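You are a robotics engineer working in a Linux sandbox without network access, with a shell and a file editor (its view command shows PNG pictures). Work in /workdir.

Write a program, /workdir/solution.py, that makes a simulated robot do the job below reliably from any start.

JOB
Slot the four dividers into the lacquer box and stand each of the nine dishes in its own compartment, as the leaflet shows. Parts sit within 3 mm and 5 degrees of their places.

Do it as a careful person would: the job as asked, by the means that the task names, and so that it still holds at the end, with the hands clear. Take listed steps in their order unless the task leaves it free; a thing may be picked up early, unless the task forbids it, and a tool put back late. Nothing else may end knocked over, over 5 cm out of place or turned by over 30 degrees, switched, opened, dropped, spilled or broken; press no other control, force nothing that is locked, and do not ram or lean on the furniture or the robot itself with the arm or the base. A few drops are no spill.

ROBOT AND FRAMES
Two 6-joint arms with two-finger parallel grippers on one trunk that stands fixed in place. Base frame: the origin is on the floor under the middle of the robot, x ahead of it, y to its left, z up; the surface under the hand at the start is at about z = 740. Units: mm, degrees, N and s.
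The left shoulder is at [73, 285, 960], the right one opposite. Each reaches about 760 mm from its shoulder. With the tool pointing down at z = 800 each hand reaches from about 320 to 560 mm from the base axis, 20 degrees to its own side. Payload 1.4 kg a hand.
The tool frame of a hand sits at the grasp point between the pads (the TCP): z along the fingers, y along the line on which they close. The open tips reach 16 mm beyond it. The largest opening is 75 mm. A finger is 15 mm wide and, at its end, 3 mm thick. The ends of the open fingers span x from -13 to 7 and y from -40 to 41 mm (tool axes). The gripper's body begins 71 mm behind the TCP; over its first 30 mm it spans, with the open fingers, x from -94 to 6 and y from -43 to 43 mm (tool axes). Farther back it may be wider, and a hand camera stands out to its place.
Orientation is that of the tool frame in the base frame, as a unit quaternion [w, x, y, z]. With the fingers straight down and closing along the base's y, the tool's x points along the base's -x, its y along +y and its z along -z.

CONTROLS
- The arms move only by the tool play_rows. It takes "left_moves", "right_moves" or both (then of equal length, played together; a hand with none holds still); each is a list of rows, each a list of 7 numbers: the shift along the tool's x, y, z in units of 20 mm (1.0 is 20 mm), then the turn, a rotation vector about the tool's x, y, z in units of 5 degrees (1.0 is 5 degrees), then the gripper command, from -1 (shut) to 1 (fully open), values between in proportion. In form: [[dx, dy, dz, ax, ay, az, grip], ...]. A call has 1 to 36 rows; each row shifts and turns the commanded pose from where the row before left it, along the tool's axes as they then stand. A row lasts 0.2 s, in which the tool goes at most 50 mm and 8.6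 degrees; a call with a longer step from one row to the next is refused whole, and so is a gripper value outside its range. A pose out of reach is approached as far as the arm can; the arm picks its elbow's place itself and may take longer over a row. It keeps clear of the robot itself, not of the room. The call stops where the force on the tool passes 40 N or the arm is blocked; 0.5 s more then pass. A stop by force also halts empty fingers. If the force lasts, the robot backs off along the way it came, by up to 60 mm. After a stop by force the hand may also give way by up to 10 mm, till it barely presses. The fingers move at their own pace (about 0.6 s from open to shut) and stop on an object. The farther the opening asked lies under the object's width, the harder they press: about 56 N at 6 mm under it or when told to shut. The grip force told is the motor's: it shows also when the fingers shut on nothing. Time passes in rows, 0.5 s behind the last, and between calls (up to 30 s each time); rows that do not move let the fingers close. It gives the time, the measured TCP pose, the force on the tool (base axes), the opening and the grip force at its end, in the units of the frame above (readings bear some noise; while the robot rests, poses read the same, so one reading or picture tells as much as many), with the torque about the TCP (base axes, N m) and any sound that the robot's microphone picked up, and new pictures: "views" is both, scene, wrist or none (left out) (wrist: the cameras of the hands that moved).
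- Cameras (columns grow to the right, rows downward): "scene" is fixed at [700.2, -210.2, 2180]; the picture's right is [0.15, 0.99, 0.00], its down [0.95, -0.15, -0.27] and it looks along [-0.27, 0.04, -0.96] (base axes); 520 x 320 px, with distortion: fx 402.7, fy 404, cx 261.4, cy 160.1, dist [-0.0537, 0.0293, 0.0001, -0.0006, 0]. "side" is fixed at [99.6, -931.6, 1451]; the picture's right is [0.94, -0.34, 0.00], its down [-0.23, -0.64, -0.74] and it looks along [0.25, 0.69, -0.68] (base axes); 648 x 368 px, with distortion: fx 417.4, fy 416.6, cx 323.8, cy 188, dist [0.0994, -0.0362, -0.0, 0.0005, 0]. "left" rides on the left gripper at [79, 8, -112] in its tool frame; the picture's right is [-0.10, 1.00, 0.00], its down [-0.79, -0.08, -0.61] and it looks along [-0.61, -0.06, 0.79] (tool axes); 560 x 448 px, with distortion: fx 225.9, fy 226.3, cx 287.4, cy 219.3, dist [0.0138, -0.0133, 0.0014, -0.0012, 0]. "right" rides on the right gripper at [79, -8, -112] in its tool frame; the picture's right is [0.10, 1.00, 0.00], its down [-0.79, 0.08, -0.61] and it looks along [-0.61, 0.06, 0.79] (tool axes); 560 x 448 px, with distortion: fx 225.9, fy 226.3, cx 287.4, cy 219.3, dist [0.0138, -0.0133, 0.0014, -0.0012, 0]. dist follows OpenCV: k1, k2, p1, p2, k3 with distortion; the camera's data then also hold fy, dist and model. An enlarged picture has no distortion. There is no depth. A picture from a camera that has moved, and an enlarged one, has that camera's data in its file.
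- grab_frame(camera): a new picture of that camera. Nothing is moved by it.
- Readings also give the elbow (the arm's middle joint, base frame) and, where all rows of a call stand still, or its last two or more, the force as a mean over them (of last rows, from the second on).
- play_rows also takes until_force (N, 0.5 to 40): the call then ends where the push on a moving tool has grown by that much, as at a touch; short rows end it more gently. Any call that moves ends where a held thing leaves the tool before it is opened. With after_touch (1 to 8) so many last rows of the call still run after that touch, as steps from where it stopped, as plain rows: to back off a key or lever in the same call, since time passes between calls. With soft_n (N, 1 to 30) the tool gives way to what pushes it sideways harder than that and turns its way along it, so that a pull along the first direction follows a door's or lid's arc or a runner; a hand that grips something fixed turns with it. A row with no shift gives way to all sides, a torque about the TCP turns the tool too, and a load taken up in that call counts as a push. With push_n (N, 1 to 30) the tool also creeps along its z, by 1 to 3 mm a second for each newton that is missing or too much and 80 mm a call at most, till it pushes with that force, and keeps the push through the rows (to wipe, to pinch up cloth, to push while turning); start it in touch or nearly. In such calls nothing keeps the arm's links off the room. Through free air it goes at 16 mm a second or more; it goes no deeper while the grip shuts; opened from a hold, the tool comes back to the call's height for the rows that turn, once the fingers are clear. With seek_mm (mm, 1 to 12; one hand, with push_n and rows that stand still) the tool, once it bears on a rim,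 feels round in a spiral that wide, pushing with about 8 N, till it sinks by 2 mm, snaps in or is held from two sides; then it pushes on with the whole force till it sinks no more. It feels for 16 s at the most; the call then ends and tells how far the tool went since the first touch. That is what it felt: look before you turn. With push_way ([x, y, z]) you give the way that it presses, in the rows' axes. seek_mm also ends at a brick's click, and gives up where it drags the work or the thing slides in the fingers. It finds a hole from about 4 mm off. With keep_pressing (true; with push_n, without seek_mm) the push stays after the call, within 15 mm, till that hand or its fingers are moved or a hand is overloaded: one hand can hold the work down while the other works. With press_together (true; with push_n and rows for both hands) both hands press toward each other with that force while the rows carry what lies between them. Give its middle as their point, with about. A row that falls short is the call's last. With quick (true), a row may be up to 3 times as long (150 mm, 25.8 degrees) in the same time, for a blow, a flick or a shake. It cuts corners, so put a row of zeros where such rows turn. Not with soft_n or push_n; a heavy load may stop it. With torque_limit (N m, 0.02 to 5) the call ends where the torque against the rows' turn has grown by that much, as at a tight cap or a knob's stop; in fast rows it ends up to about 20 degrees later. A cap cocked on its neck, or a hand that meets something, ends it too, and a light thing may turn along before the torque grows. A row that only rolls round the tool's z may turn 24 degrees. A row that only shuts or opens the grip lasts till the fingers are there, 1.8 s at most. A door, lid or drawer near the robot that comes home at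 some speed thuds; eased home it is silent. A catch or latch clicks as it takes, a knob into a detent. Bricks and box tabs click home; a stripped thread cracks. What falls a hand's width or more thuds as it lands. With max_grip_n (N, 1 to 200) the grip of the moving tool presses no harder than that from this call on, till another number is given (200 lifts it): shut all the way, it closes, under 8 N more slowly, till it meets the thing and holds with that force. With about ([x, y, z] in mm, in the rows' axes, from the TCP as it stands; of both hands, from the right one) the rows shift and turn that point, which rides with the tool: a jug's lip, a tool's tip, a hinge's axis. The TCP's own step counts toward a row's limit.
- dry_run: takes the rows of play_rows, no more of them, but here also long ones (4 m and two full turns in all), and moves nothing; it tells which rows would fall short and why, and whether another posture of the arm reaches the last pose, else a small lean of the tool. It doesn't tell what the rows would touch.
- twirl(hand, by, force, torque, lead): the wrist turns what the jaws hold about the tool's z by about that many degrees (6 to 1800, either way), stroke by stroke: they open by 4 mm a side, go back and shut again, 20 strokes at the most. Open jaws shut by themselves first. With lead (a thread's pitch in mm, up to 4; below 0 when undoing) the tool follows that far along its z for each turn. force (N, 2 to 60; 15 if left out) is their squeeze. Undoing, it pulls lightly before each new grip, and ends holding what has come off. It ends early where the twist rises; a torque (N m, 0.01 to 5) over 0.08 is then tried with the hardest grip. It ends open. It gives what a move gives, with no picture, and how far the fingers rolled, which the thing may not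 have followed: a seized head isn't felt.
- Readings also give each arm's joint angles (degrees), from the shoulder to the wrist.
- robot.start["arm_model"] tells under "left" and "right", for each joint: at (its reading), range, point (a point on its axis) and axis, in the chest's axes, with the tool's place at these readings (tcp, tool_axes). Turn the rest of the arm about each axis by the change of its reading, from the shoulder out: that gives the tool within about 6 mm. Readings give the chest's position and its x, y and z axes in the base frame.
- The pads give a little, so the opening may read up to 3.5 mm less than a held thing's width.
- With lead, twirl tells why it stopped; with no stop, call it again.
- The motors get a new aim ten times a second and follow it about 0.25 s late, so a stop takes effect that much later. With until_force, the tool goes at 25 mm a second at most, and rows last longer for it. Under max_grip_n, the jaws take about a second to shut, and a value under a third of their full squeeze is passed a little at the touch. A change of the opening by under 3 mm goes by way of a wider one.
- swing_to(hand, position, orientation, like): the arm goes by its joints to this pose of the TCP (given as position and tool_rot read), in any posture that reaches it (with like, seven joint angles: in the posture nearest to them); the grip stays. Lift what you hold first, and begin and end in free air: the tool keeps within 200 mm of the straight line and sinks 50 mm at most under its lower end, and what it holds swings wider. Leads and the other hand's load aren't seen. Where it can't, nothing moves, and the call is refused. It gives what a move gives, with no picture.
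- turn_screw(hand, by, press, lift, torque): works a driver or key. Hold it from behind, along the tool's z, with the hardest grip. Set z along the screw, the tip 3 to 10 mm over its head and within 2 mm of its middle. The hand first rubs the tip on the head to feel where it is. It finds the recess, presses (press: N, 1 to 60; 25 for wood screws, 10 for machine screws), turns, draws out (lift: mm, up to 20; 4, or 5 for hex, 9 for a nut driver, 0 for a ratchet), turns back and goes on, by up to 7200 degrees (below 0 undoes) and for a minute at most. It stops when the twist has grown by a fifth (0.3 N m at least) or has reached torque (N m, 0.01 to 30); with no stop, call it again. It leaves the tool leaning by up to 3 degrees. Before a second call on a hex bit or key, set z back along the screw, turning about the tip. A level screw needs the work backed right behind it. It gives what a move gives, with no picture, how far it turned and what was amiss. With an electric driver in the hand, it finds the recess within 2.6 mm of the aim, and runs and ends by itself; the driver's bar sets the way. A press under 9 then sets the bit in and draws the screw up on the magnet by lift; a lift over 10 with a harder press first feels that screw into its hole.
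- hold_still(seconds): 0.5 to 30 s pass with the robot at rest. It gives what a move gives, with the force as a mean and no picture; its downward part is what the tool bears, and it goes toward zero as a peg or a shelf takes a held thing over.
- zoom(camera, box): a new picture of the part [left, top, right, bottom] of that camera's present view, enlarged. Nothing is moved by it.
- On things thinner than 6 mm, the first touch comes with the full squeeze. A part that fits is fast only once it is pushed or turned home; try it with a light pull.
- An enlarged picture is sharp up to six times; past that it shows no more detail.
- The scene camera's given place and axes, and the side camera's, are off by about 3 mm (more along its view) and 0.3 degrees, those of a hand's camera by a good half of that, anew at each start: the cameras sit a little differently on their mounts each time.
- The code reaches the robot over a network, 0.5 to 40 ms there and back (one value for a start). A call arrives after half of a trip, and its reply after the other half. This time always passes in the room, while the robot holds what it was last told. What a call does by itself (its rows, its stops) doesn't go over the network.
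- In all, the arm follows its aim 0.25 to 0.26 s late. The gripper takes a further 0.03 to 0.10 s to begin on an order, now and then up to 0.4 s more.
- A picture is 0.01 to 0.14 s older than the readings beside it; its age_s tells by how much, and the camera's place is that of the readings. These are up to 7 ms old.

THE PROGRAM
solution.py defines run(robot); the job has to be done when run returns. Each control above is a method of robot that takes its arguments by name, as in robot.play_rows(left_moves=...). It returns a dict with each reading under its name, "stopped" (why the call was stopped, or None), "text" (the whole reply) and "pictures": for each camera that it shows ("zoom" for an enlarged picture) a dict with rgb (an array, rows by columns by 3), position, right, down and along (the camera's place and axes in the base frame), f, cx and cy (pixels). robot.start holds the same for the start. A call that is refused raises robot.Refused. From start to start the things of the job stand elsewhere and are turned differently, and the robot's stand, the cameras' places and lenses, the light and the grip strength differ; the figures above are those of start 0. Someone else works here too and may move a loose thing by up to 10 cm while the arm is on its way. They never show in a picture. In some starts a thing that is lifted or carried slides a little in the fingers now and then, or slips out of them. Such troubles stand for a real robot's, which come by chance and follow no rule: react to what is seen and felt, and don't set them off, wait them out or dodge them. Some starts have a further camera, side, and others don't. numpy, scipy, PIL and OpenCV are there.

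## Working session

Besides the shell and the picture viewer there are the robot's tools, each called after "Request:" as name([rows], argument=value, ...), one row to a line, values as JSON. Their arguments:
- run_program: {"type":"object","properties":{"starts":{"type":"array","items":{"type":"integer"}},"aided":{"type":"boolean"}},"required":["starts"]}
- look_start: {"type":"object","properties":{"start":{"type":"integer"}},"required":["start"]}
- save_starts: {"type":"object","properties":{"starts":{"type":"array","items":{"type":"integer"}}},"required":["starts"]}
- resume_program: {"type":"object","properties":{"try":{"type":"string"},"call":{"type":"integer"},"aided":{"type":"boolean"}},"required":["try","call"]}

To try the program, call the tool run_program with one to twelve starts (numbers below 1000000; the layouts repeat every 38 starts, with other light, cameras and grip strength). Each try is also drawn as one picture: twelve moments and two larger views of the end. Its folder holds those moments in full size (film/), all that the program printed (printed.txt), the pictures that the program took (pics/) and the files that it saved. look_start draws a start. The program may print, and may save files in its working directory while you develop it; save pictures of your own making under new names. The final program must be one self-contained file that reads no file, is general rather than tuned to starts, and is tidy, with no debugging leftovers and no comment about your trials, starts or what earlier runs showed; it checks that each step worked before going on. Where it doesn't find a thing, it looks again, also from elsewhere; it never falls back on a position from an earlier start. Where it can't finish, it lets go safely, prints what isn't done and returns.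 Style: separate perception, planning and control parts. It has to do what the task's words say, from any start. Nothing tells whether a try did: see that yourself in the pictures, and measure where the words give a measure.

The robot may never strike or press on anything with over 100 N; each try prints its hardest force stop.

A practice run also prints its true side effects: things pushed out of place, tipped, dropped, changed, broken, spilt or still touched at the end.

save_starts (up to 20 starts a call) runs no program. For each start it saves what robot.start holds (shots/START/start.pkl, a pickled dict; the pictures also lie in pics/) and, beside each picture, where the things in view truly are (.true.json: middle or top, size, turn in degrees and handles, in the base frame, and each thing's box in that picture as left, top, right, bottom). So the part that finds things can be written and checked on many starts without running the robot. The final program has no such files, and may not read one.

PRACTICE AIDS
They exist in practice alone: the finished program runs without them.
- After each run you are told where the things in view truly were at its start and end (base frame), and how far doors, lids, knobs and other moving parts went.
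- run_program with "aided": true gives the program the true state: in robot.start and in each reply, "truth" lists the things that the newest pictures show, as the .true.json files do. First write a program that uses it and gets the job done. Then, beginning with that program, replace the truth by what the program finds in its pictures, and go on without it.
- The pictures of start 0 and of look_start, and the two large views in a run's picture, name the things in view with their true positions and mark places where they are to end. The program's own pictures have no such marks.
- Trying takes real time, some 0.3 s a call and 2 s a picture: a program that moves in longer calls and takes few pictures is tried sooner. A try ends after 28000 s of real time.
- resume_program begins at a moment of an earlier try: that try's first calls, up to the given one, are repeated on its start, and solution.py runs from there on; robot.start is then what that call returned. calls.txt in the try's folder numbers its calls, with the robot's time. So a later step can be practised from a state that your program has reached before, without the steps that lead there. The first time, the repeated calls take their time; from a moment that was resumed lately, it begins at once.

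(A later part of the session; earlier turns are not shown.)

Request:
run_program(starts=[53,65,72,73,50,66,45,56], aided=true)

```text
start 53: the program ran to its end; ended at 453 s after 247 calls; force stops 0; side effects: none; picture: runs/026_start53/film.png
truly, at the start (base frame, mm): lacquer box middle [346.0, -47.0, 755.0], turned 87.0 degrees; plain divider middle [358.0, 270.0, 755.0], turned -5.0 degrees; black divider middle [362.0, 320.0, 755.0], turned -5.0 degrees; plain divider middle [350.0, 171.0, 755.0], turned -5.0 degrees; black divider middle [354.0, 221.0, 755.0], turned -5.0 degrees; black bean dish middle [365.0, -407.0, 764.0], turned -90.0 degrees; egg roll dish middle [545.0, -468.0, 760.0], turned 86.0 degrees; kelp roll dish middle [372.0, -322.0, 764.0], turned -101.0 degrees; fish cake dish middle [368.0, -498.0, 760.0], turned -156.0 degrees; prawn dish middle [269.0, -229.0, 764.0], turned 110.0 degrees; chestnut dish middle [177.0, -268.0, 760.0], turned 84.0 degrees; lotus root dish middle [228.0, -489.0, 760.0], turned -57.0 degrees; salmon roe dish middle [497.0, -268.0, 765.0], turned 59.0 degrees; carrot dish middle [467.0, -349.0, 764.0], turned -111.0 degrees; divider tray middle [356.0, 245.0, 746.0], turned -95.0 degrees; serving tray middle [365.0, -325.0, 746.0], turned -90.0 degrees
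truly, at the end (base frame, mm): lacquer box middle [346.0, -47.0, 755.0], turned 87.0 degrees; plain divider middle [386.0, -49.0, 758.0], turned -93.0 degrees; black divider middle [344.0, -86.0, 758.0], turned -3.0 degrees; plain divider middle [307.0, -45.0, 758.0], turned -93.0 degrees; black divider middle [348.0, -8.0, 758.0], turned -3.0 degrees; black bean dish middle [430.0, 29.0, 767.0], turned -20.0 degrees; egg roll dish middle [345.0, -52.0, 772.0], turned 176.0 degrees; kelp roll dish middle [372.0, -322.0, 764.0], turned -101.0 degrees; fish cake dish middle [368.0, -498.0, 760.0], turned -156.0 degrees; prawn dish middle [269.0, -229.0, 764.0], turned 110.0 degrees; chestnut dish middle [177.0, -268.0, 760.0], turned 84.0 degrees; lotus root dish middle [228.0, -489.0, 760.0], turned -57.0 degrees; salmon roe dish middle [497.0, -268.0, 764.0], turned 59.0 degrees; carrot dish middle [467.0, -349.0, 764.0], turned -111.0 degrees; serving tray middle [365.0, -325.0, 746.0], turned -90.0 degrees; lacquer box leaflet middle [652.0, -32.0, 873.0], turned -92.0 degrees

start 65: the program ran to its end; ended at 481 s after 248 calls; force stops 0; side effects: none; picture: runs/026_start65/film.png
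truly, at the start (base frame, mm): lacquer box middle [352.0, -57.0, 755.0], turned -90.0 degrees; plain divider middle [415.0, 260.0, 755.0], turned 0.0 degrees; black divider middle [415.0, 310.0, 755.0], turned 0.0 degrees; plain divider middle [415.0, 160.0, 755.0], turned 0.0 degrees; black divider middle [415.0, 210.0, 755.0], turned 0.0 degrees; black bean dish middle [230.0, -373.0, 762.0], turned -15.0 degrees; egg roll dish middle [726.0, -333.0, 760.0], turned -27.0 degrees; kelp roll dish middle [382.0, -527.0, 760.0], turned 50.0 degrees; fish cake dish middle [513.0, -386.0, 764.0], turned 108.0 degrees; prawn dish middle [532.0, -45.0, 760.0], turned 94.0 degrees; chestnut dish middle [532.0, -122.0, 760.0], turned -65.0 degrees; lotus root dish middle [348.0, -301.0, 764.0], turned -156.0 degrees; salmon roe dish middle [538.0, -273.0, 764.0], turned -59.0 degrees; carrot dish middle [435.0, -417.0, 764.0], turned -73.0 degrees; serving tray middle [415.0, -325.0, 746.0], turned -90.0 degrees; divider tray middle [415.0, 235.0, 746.0], turned -90.0 degrees
truly, at the end (base frame, mm): lacquer box middle [352.0, -57.0, 755.0], turned -90.0 degrees; plain divider middle [313.0, -57.0, 758.0], turned -90.0 degrees; black divider middle [353.0, -18.0, 758.0], turned 0.0 degrees; plain divider middle [392.0, -57.0, 758.0], turned -90.0 degrees; black divider middle [352.0, -96.0, 758.0], turned 0.0 degrees; black bean dish middle [432.0, 20.0, 767.0], turned 74.0 degrees; egg roll dish middle [426.0, -141.0, 772.0], turned -1.0 degrees; kelp roll dish middle [382.0, -527.0, 760.0], turned 50.0 degrees; fish cake dish middle [513.0, -386.0, 764.0], turned 108.0 degrees; prawn dish middle [532.0, -45.0, 760.0], turned 94.0 degrees; chestnut dish middle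 [532.0, -122.0, 760.0], turned -65.0 degrees; lotus root dish middle [348.0, -301.0, 764.0], turned -156.0 degrees; salmon roe dish middle [538.0, -273.0, 764.0], turned -59.0 degrees; carrot dish middle [435.0, -417.0, 764.0], turned -73.0 degrees; serving tray middle [415.0, -325.0, 746.0], turned -90.0 degrees; lacquer box leaflet middle [696.0, -56.0, 873.0], turned -88.0 degrees

start 72: the program ran to its end; ended at 453 s after 247 calls; force stops 0; side effects: none; picture: runs/026_start72/film.png
truly, at the start (base frame, mm): lacquer box middle [506.0, -43.0, 755.0], turned 97.0 degrees; plain divider middle [515.0, 260.0, 755.0], turned 0.0 degrees; black divider middle [515.0, 310.0, 755.0], turned 0.0 degrees; plain divider middle [515.0, 160.0, 755.0], turned 0.0 degrees; black divider middle [515.0, 210.0, 755.0], turned 0.0 degrees; black bean dish middle [501.0, -520.0, 760.0], turned 141.0 degrees; egg roll dish middle [615.0, -296.0, 764.0], turned -40.0 degrees; kelp roll dish middle [520.0, -376.0, 764.0], turned 115.0 degrees; fish cake dish middle [753.0, -517.0, 760.0], turned -84.0 degrees; prawn dish middle [330.0, -236.0, 762.0], turned -156.0 degrees; chestnut dish middle [716.0, -403.0, 760.0], turned 166.0 degrees; lotus root dish middle [362.0, -489.0, 760.0], turned 17.0 degrees; salmon roe dish middle [515.0, -243.0, 764.0], turned 169.0 degrees; carrot dish middle [330.0, -367.0, 762.0], turned 117.0 degrees; divider tray middle [515.0, 235.0, 746.0], turned -90.0 degrees; serving tray middle [515.0, -325.0, 746.0], turned -90.0 degrees
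truly, at the end (base frame, mm): lacquer box middle [506.0, -42.0, 755.0], turned 97.0 degrees; plain divider middle [545.0, -37.0, 758.0], turned -83.0 degrees; black divider middle [501.0, -3.0, 758.0], turned 7.0 degrees; plain divider middle [466.0, -47.0, 758.0], turned -83.0 degrees; black divider middle [510.0, -82.0, 759.0], turned 7.0 degrees; black bean dish middle [424.0, -56.0, 767.0], turned 114.0 degrees; egg roll dish middle [615.0, -296.0, 764.0], turned -40.0 degrees; kelp roll dish middle [520.0, -376.0, 764.0], turned 115.0 degrees; fish cake dish middle [753.0, -517.0, 760.0], turned -84.0 degrees; prawn dish middle [330.0, -236.0, 762.0], turned -156.0 degrees; chestnut dish middle [716.0, -403.0, 760.0], turned 166.0 degrees; lotus root dish middle [362.0, -489.0, 760.0], turned 17.0 degrees; salmon roe dish middle [515.0, -243.0, 764.0], turned 169.0 degrees; carrot dish middle [330.0, -367.0, 762.0], turned 117.0 degrees; serving tray middle [515.0, -325.0, 746.0], turned -90.0 degrees; divider tray middle [515.0, 235.0, 746.0], turned -90.0 degrees

start 73: the program ran to its end; ended at 391 s after 211 calls; force stops 0; side effects: none; picture: runs/026_start73/film.png
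truly, at the start (base frame, mm): lacquer box middle [300.0, 1.0, 755.0], turned -92.0 degrees; plain divider middle [360.0, 310.0, 755.0], turned -1.0 degrees; black divider middle [361.0, 360.0, 755.0], turned -1.0 degrees; plain divider middle [359.0, 210.0, 755.0], turned -1.0 degrees; black divider middle [359.0, 260.0, 755.0], turned -1.0 degrees; black bean dish middle [456.0, -367.0, 764.0], turned -27.0 degrees; egg roll dish middle [491.0, 104.0, 760.0], turned 135.0 degrees; kelp roll dish middle [674.0, -316.0, 760.0], turned 162.0 degrees; fish cake dish middle [456.0, -456.0, 760.0], turned 175.0 degrees; prawn dish middle [265.0, -193.0, 764.0], turned 58.0 degrees; chestnut dish middle [451.0, -196.0, 764.0], turned -36.0 degrees; lotus root dish middle [367.0, -463.0, 760.0], turned 149.0 degrees; salmon roe dish middle [368.0, -344.0, 764.0], turned -124.0 degrees; carrot dish middle [245.0, -309.0, 764.0], turned -66.0 degrees; serving tray middle [365.0, -275.0, 746.0], turned -90.0 degrees; divider tray middle [360.0, 285.0, 746.0], turned -91.0 degrees
truly, at the end (base frame, mm): lacquer box middle [300.0, 1.0, 755.0], turned -92.0 degrees; plain divider middle [339.0, 0.0, 758.0], turned -92.0 degrees; black divider middle [299.0, -38.0, 758.0], turned -2.0 degrees; plain divider middle [261.0, 3.0, 758.0], turned -92.0 degrees; black divider middle [302.0, 41.0, 758.0], turned -2.0 degrees; black bean dish middle [223.0, -81.0, 772.0], turned -4.0 degrees; egg roll dish middle [491.0, 104.0, 760.0], turned 135.0 degrees; kelp roll dish middle [674.0, -316.0, 760.0], turned 162.0 degrees; fish cake dish middle [456.0, -456.0, 760.0], turned 175.0 degrees; prawn dish middle [265.0, -193.0, 764.0], turned 58.0 degrees; chestnut dish middle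 [451.0, -196.0, 764.0], turned -36.0 degrees; lotus root dish middle [367.0, -463.0, 760.0], turned 149.0 degrees; salmon roe dish middle [368.0, -344.0, 764.0], turned -124.0 degrees; carrot dish middle [245.0, -309.0, 764.0], turned -66.0 degrees; serving tray middle [365.0, -275.0, 746.0], turned -90.0 degrees; lacquer box leaflet middle [646.0, 0.0, 873.0], turned -89.0 degrees

start 50: the program ran to its end; ended at 504 s after 264 calls; force stops 0; side effects: none; picture: runs/026_start50/film.png
truly, at the start (base frame, mm): lacquer box middle [446.0, -6.0, 755.0], turned -91.0 degrees; plain divider middle [515.0, 310.0, 755.0], turned 0.0 degrees; black divider middle [515.0, 360.0, 755.0], turned 0.0 degrees; plain divider middle [515.0, 210.0, 755.0], turned 0.0 degrees; black divider middle [515.0, 260.0, 755.0], turned 0.0 degrees; black bean dish middle [571.0, -478.0, 760.0], turned -38.0 degrees; egg roll dish middle [428.0, -196.0, 764.0], turned -23.0 degrees; kelp roll dish middle [383.0, -280.0, 764.0], turned 99.0 degrees; fish cake dish middle [801.0, -270.0, 760.0], turned -99.0 degrees; prawn dish middle [523.0, -372.0, 764.0], turned 43.0 degrees; chestnut dish middle [550.0, -285.0, 764.0], turned 125.0 degrees; lotus root dish middle [428.0, -363.0, 764.0], turned -112.0 degrees; salmon roe dish middle [515.0, -193.0, 764.0], turned 169.0 degrees; carrot dish middle [636.0, -2.0, 760.0], turned -89.0 degrees; divider tray middle [515.0, 285.0, 746.0], turned -90.0 degrees
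truly, at the end (base frame, mm): lacquer box middle [446.0, -6.0, 755.0], turned -91.0 degrees; plain divider middle [406.0, -5.0, 758.0], turned -91.0 degrees; black divider middle [446.0, 34.0, 758.0], turned -1.0 degrees; plain divider middle [485.0, -7.0, 758.0], turned -91.0 degrees; black divider middle [445.0, -45.0, 758.0], turned -1.0 degrees; black bean dish middle [527.0, 70.0, 767.0], turned 13.0 degrees; egg roll dish middle [525.0, -6.0, 767.0], turned 7.0 degrees; kelp roll dish middle [402.0, -203.0, 764.0], turned -115.0 degrees; fish cake dish middle [801.0, -270.0, 760.0], turned -99.0 degrees; prawn dish middle [523.0, -372.0, 764.0], turned 43.0 degrees; chestnut dish middle [550.0, -285.0, 764.0], turned 125.0 degrees; lotus root dish middle [428.0, -363.0, 764.0], turned -112.0 degrees; salmon roe dish middle [515.0, -193.0, 764.0], turned 169.0 degrees; carrot dish middle [636.0, -2.0, 760.0], turned -89.0 degrees; serving tray middle [515.0, -275.0, 746.0], turned -90.0 degrees

start 66: the program ran to its end; ended at 482 s after 251 calls; force stops 0; side effects: none; picture: runs/026_start66/film.png
truly, at the start (base frame, mm): lacquer box middle [404.0, -47.0, 755.0], turned -92.0 degrees; plain divider middle [461.0, 265.0, 755.0], turned 3.0 degrees; black divider middle [458.0, 315.0, 755.0], turned 3.0 degrees; plain divider middle [466.0, 166.0, 755.0], turned 3.0 degrees; black divider middle [463.0, 215.0, 755.0], turned 3.0 degrees; black bean dish middle [793.0, -356.0, 760.0], turned -21.0 degrees; egg roll dish middle [577.0, -54.0, 760.0], turned 96.0 degrees; kelp roll dish middle [552.0, -546.0, 760.0], turned 169.0 degrees; fish cake dish middle [450.0, -522.0, 760.0], turned 16.0 degrees; prawn dish middle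 [280.0, -284.0, 762.0], turned -64.0 degrees; chestnut dish middle [565.0, -325.0, 764.0], turned 95.0 degrees; lotus root dish middle [418.0, -389.0, 764.0], turned 167.0 degrees; salmon roe dish middle [475.0, -228.0, 764.0], turned -63.0 degrees; carrot dish middle [565.0, -411.0, 764.0], turned 122.0 degrees; divider tray middle [462.0, 240.0, 746.0], turned -87.0 degrees; serving tray middle [465.0, -325.0, 746.0], turned -90.0 degrees
truly, at the end (base frame, mm): lacquer box middle [404.0, -47.0, 755.0], turned -92.0 degrees; plain divider middle [444.0, -49.0, 758.0], turned -92.0 degrees; black divider middle [406.0, -8.0, 758.0], turned -2.0 degrees; plain divider middle [365.0, -46.0, 758.0], turned -92.0 degrees; black divider middle [403.0, -87.0, 758.0], turned -2.0 degrees; black bean dish middle [486.0, 40.0, 772.0], turned -93.0 degrees; egg roll dish middle [577.0, -54.0, 760.0], turned 96.0 degrees; kelp roll dish middle [552.0, -546.0, 760.0], turned 169.0 degrees; fish cake dish middle [450.0, -522.0, 760.0], turned 16.0 degrees; prawn dish middle [280.0, -284.0, 761.0], turned -63.0 degrees; chestnut dish middle [565.0, -325.0, 764.0], turned 95.0 degrees; lotus root dish middle [418.0, -389.0, 764.0], turned 167.0 degrees; salmon roe dish middle [475.0, -228.0, 764.0], turned -63.0 degrees; carrot dish middle [565.0, -411.0, 764.0], turned 122.0 degrees; divider tray middle [462.0, 240.0, 746.0], turned -87.0 degrees; lacquer box leaflet middle [745.0, -45.0, 873.0], turned -90.0 degrees

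start 45: the program ran to its end; ended at 367 s after 197 calls; force stops 0; side effects: none; picture: runs/026_start45/film.png
truly, at the start (base frame, mm): lacquer box middle [416.0, 3.0, 755.0], turned -88.0 degrees; plain divider middle [454.0, 321.0, 755.0], turned 0.0 degrees; black divider middle [454.0, 371.0, 755.0], turned 0.0 degrees; plain divider middle [455.0, 221.0, 755.0], turned 0.0 degrees; black divider middle [454.0, 271.0, 755.0], turned 0.0 degrees; black bean dish middle [452.0, -322.0, 764.0], turned 3.0 degrees; egg roll dish middle [787.0, -362.0, 760.0], turned -42.0 degrees; kelp roll dish middle [391.0, -210.0, 764.0], turned 16.0 degrees; fish cake dish middle [551.0, -350.0, 764.0], turned 88.0 degrees; prawn dish middle [593.0, -108.0, 760.0], turned -22.0 degrees; chestnut dish middle [565.0, -275.0, 764.0], turned 95.0 degrees; lotus root dish middle [374.0, -306.0, 764.0], turned -126.0 degrees; salmon roe dish middle [460.0, -473.0, 760.0], turned 70.0 degrees; carrot dish middle [329.0, -463.0, 760.0], turned 112.0 degrees; divider tray middle [454.0, 296.0, 746.0], turned -90.0 degrees; serving tray middle [465.0, -275.0, 746.0], turned -90.0 degrees
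truly, at the end (base frame, mm): lacquer box middle [416.0, 3.0, 755.0], turned -88.0 degrees; plain divider middle [377.0, 1.0, 758.0], turned -88.0 degrees; black divider middle [415.0, 42.0, 758.0], turned 2.0 degrees; plain divider middle [456.0, 4.0, 758.0], turned -88.0 degrees; black divider middle [417.0, -37.0, 758.0], turned 2.0 degrees; black bean dish middle [452.0, -322.0, 764.0], turned 3.0 degrees; egg roll dish middle [787.0, -362.0, 760.0], turned -42.0 degrees; kelp roll dish middle [474.0, -203.0, 764.0], turned 35.0 degrees; fish cake dish middle [551.0, -350.0, 764.0], turned 88.0 degrees; prawn dish middle [593.0, -108.0, 760.0], turned -22.0 degrees; chestnut dish middle [565.0, -275.0, 764.0], turned 95.0 degrees; lotus root dish middle [374.0, -306.0, 764.0], turned -126.0 degrees; salmon roe dish middle [460.0, -473.0, 760.0], turned 70.0 degrees; carrot dish middle [329.0, -463.0, 760.0], turned 112.0 degrees; serving tray middle [465.0, -275.0, 746.0], turned -90.0 degrees; lacquer box leaflet middle [745.0, 14.0, 873.0], turned -91.0 degrees

start 56: the program ran to its end; ended at 424 s after 232 calls; force stops 0; side effects: none; picture: runs/026_start56/film.png
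truly, at the start (base frame, mm): lacquer box middle [360.0, -39.0, 755.0], turned -88.0 degrees; plain divider middle [415.0, 260.0, 755.0], turned 0.0 degrees; black divider middle [415.0, 310.0, 755.0], turned 0.0 degrees; plain divider middle [415.0, 160.0, 755.0], turned 0.0 degrees; black divider middle [415.0, 210.0, 755.0], turned 0.0 degrees; black bean dish middle [440.0, -520.0, 760.0], turned -49.0 degrees; egg roll dish middle [723.0, -335.0, 760.0], turned 7.0 degrees; kelp roll dish middle [315.0, -325.0, 764.0], turned -16.0 degrees; fish cake dish middle [443.0, -412.0, 764.0], turned 121.0 degrees; prawn dish middle [230.0, -246.0, 762.0], turned -7.0 degrees; chestnut dish middle [515.0, -325.0, 764.0], turned 95.0 degrees; lotus root dish middle [325.0, -517.0, 760.0], turned 2.0 degrees; salmon roe dish middle [326.0, -231.0, 764.0], turned -37.0 degrees; carrot dish middle [423.0, -285.0, 764.0], turned -174.0 degrees; serving tray middle [415.0, -325.0, 746.0], turned -90.0 degrees; divider tray middle [415.0, 235.0, 746.0], turned -90.0 degrees
truly, at the end (base frame, mm): lacquer box middle [359.0, -39.0, 755.0], turned -88.0 degrees; plain divider middle [399.0, -38.0, 758.0], turned -88.0 degrees; black divider middle [358.0, 1.0, 758.0], turned 2.0 degrees; plain divider middle [320.0, -41.0, 758.0], turned -88.0 degrees; black divider middle [360.0, -79.0, 758.0], turned 2.0 degrees; black bean dish middle [287.0, -118.0, 772.0], turned 2.0 degrees; egg roll dish middle [723.0, -335.0, 760.0], turned 7.0 degrees; kelp roll dish middle [315.0, -325.0, 764.0], turned -16.0 degrees; fish cake dish middle [443.0, -412.0, 764.0], turned 121.0 degrees; prawn dish middle [230.0, -246.0, 762.0], turned -7.0 degrees; chestnut dish middle [515.0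, -325.0, 764.0], turned 95.0 degrees; lotus root dish middle [325.0, -517.0, 760.0], turned 2.0 degrees; salmon roe dish middle [326.0, -231.0, 764.0], turned -37.0 degrees; carrot dish middle [423.0, -285.0, 764.0], turned -174.0 degrees; serving tray middle [415.0, -325.0, 746.0], turned -90.0 degrees; divider tray middle [415.0, 235.0, 746.0], turned -90.0 degrees
```

```bash
cd /workdir; ls runs | tail -12; tail -20 runs/026_start53/printed.txt; cat dev/trace.py
```

```text
024_start66
025_start39
025_start42
025_start47
026_start45
026_start50
026_start53
026_start56
026_start65
026_start66
026_start72
026_start73
  File "solution.py", line 1827, in work
    (step or self.survey)()
    ~~~~~~~~~~~~~~~~~~~~~^^
  File "solution.py", line 1881, in f
    r=g(self,*a,**k)
  File "solution.py", line 1684, in search_dish
    self.layout.dishes[name] = first_found(title(name), (self.examine(name, view) for view in self.views()))
                               ~~~~~~~~~~~^^^^^^^^^^^^^^^^^^^^^^^^^^^^^^^^^^^^^^^^^^^^^^^^^^^^^^^^^^^^^^^^^^
  File "solution.py", line 1327, in first_found
    for found in sightings:
                 ^^^^^^^^^
  File "solution.py", line 1684, in <genexpr>
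    self.layout.dishes[name] = first_found(title(name), (self.examine(name, view) for view in self.views()))
                                                         ~~~~~~~~~~~~^^^^^^^^^^^^
  File "solution.py", line 1881, in f
    r=g(self,*a,**k)
  File "solution.py", line 1677, in examine
    dish = fit_stray_dish(self.look_from(side, tool), name, point, floor)
TypeError: fit_stray_dish() takes 3 positional arguments but 4 were given
                                                                                                                                                                                                                                                                                                                                                                                                                                                                                                                                                                                                                                                                                                                                                                                                                                                                                                                                                                                                                                                                                                                                                                                                                                                                                                                                                                                                                                                                                                                                                                                                                                                                                                                                                                                                                                                                                                                                                                                                                                      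                                                                                                                                                                                                                                                                                                                                                                                                                                                                                                                                                                                                                                                                                                                                                                                                                                                                                                                                                                                                                                                                                  
import pickle, sys, traceback
np.set_printoptions(precision=2,suppress=True,linewidth=200)
LOG=[]; STATE={'truth':[],'calls':0}
def packed(v):
    r,d,a,p=v.pose[:3].T
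    return dict(png=cv2.imencode('.jpg',v.rgb.clip(0,255).astype(np.uint8)[...,::-1],[cv2.IMWRITE_JPEG_QUALITY,98,cv2.IMWRITE_JPEG_SAMPLING_FACTOR,cv2.IMWRITE_JPEG_SAMPLING_FACTOR_444])[1],position=p,right=r,down=d,along=a,f=v.focal[0],fy=v.focal[1],cx=v.centre[0],cy=v.centre[1],dist=v.distortion)
class Spy:
    def __init__(s,r): s.r=r; s.start=r.start; s.Refused=r.Refused
    def __getattr__(s,n):
        def f(**k):
            STATE['calls']+=1
            r=getattr(s.r,n)(**k)
            if n in('grab_frame','zoom'): STATE['truth']=r.get('truth',[])
            odd={a:b for a,b in r.items() if 'sound' in a or 'hear' in a or 'micro' in a}
            if odd or r.get('stopped'): print('   !!',STATE['calls'],odd,r.get('stopped'))
            return r
        return f
def wrapm(cls,name,before=None,after=None):
    g=getattr(cls,name,None)
    if g is None: return
    def f(self,*a,**k):
        if before: before(self,*a,**k)
        r=g(self,*a,**k)
        if after: after(self,r,*a,**k)
        return r
    setattr(cls,name,f)
def _view(self,v,*a,**k):
    J=STATE['job']; A=self if isinstance(self,Arm) else J.arm; v.index=len(LOG)
    LOG.append(dict(view=packed(v),wrist=isinstance(self,Arm),side=A.side,tool=A.tool,joints=A.joints,width=A.width,truth=STATE['truth'],held=J.load and J.load.pose,fits=[],call=STATE['calls'],filled=list(J.layout.filled),dishes=dict(J.layout.dishes),box=J.layout.box,racked=list(J.layout.racked),leaflet=J.layout.leaflet,errors={s:m.errors for s,m in J.models.items()}))
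wrapm(Arm,'look',after=_view); wrapm(Arm,'look_closer',after=_view); wrapm(Job,'table_view',after=_view); wrapm(Job,'box_view',after=_view)
_fit=fit_shape
def fit_shape(view,outline,guess,doubt,pivot=None,hidden=None):
    f=_fit(view,outline,guess,doubt,pivot,hidden); n=getattr(outline,'func',outline).__name__; kw=getattr(outline,'keywords',{})
    if hasattr(view,'index'):
        e=LOG[view.index]; e['fits'].append(dict(name=n,kw=pickle.loads(pickle.dumps(kw)),guess=guess,doubt=doubt,pivot=pivot,pose=f.pose,share=f.share,hidden=cv2.imencode('.png',view.hidden if hidden is None else hidden)[1] if e['wrist'] else None))
        P=guess if pivot is None else pivot
        if e['wrist']: print('   #%d c%d %s %.2f/%d'%(view.index,e['call'],n[:-8],f.share,f.count),twist(np.eye(4),inv(P)@f.pose@inv(guess)@P))
    return f
_stray=fit_stray_dish
def fit_stray_dish(view,name,point):
    i=view.index; del view.index; r=_stray(view,name,point); view.index=i
    T={t['name']:t for t in STATE['truth']}.get(name+' dish',{})
    print(' STRAY #%d'%i,name,point,None if r is None else (apply(r,20*Z),round(tilt_of(r)),r[:3,2]),T.get('centre'),T.get('tilt'))
    if r is not None: LOG[i]['fits'].append(dict(name='dish_outline',kw={},pose=r,share=1))
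    return r
def _st0(self,*a,**k): STATE['q']=self.joints
def _st1(self,r,goal,focus=np.eye(4),*a,**k): print('      step',self.joints-STATE['q'],'miss',self.miss(goal,focus),'F',self.force.round())
wrapm(Arm,'step',_st0,_st1)
wrapm(Arm,'grip',after=lambda s,r,o,*a,**k:print('   grip',o,'->',s.width))
wrapm(Job,'calibrate',after=lambda s,r:[print('CAL',m.side,len(m.sightings),m.errors) for m in s.models.values()])
wrapm(Arm,'feel_along',_st0,lambda s,r,goals,focus,*a:_st1(s,r,goals[-1],focus))
def _mv(m): return m and 'spin %d '%tilt_of(m.pick.spin)+'%s lean %d cost %.1f firm %d yaw %d at %s via %s'%(m.side,round(np.degrees(np.arcsin(m.grasp.tool[0,2]))),m.cost,m.grasp.firm,yaw_of(m.pick.spin),apply(m.grasp.tool,8*Z),None if m.stopover is None else m.stopover[:3,3])
def wrapf(name,after):
    g=globals()[name]
    def f(*a,**k):
        r=g(*a,**k); after(r,*a,**k); return r
    globals()[name]=f
wrapf('plan_bar',lambda r,*a:print(' PLAN',_mv(r))); wrapf('plan_dish',lambda r,*a:print(' PLAN',_mv(r)))
wrapm(Job,'put_aside',before=lambda s:print('PUT_ASIDE'))
for _n in ('fetch_bar','fetch_dish','deliver_bar','deliver_dish','inspect_bar','search_dish','search_bar','examine'):
    wrapm(Job,_n,before=lambda s,k,*a,_n=_n:print(_n.upper(),k,'c%d'%STATE['calls']))
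wrapm(Job,'insert_bar',after=lambda s,r,*a:print(' INSERTED',r))
def _off(L,n): o=inv(L.box@CELLS[n])@L.dishes[n]; return '%s %s %.1f'%(n,o[:3,3],tilt_of(o))
def _true(n):
    T={t['name']:t for t in STATE['truth']}
    if n+' dish' not in T or 'lacquer box' not in T: return ''
    b=T['lacquer box']; return 'true %s'%(apply(inv(level_pose(b['centre'],wrap(b['yaw'],90))@CELLS[n]),T[n+' dish']['centre'])[:2])
wrapm(Job,'deliver_dish',after=lambda s,r,n:print(' STOOD',_off(s.layout,n),_true(n)))
wrapm(Job,'survey',after=lambda s,r:print('SURVEY #%d c%d box'%(len(LOG)-1,STATE['calls']),s.layout.box[:2,3],'%.1f'%yaw_of(s.layout.box),'bars',len(s.layout.racked),'+',len(s.layout.filled),'dishes',len(s.layout.dishes),'placed',len(s.layout.placed),'leaflet',s.layout.leaflet is not None,*['|'+n[:4]+str((inv(s.layout.box@CELLS[n])@d)[:2,3].round(1)) for n,d in s.layout.dishes.items() if s.layout.in_box(d[:3,3])]))
def _save(s,*a):
    import copy
    STATE.setdefault('saves',{})[STATE['calls']]=copy.deepcopy(dict(layout=vars(s.layout),side=s.arm.side,arms={k:dict({a:b for a,b in vars(A).items() if a not in('robot','model')},model=vars(A.model)) for k,A in s.arms.items()}))
wrapm(Job,'fetch_bar',before=_save); wrapm(Job,'fetch_dish',before=_save)
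wrapm(Job,'__init__',before=lambda s,*a:STATE.update(job=s))
wrapm(Trouble,'__init__',before=lambda s,*a:print('TROUBLE c%d'%STATE['calls'],a[0][:100],STATE['job'].arm.tool[:3,3].round(),STATE['job'].arm.width))
_run=run
def run(robot):
    try: _run(Spy(robot))
    except Exception: traceback.print_exc(file=sys.stdout)
    pickle.dump(LOG,open('log.pkl','wb'))
    pickle.dump(STATE.get('saves'),open('saves.pkl','wb'))
    print(' '*3000)
```

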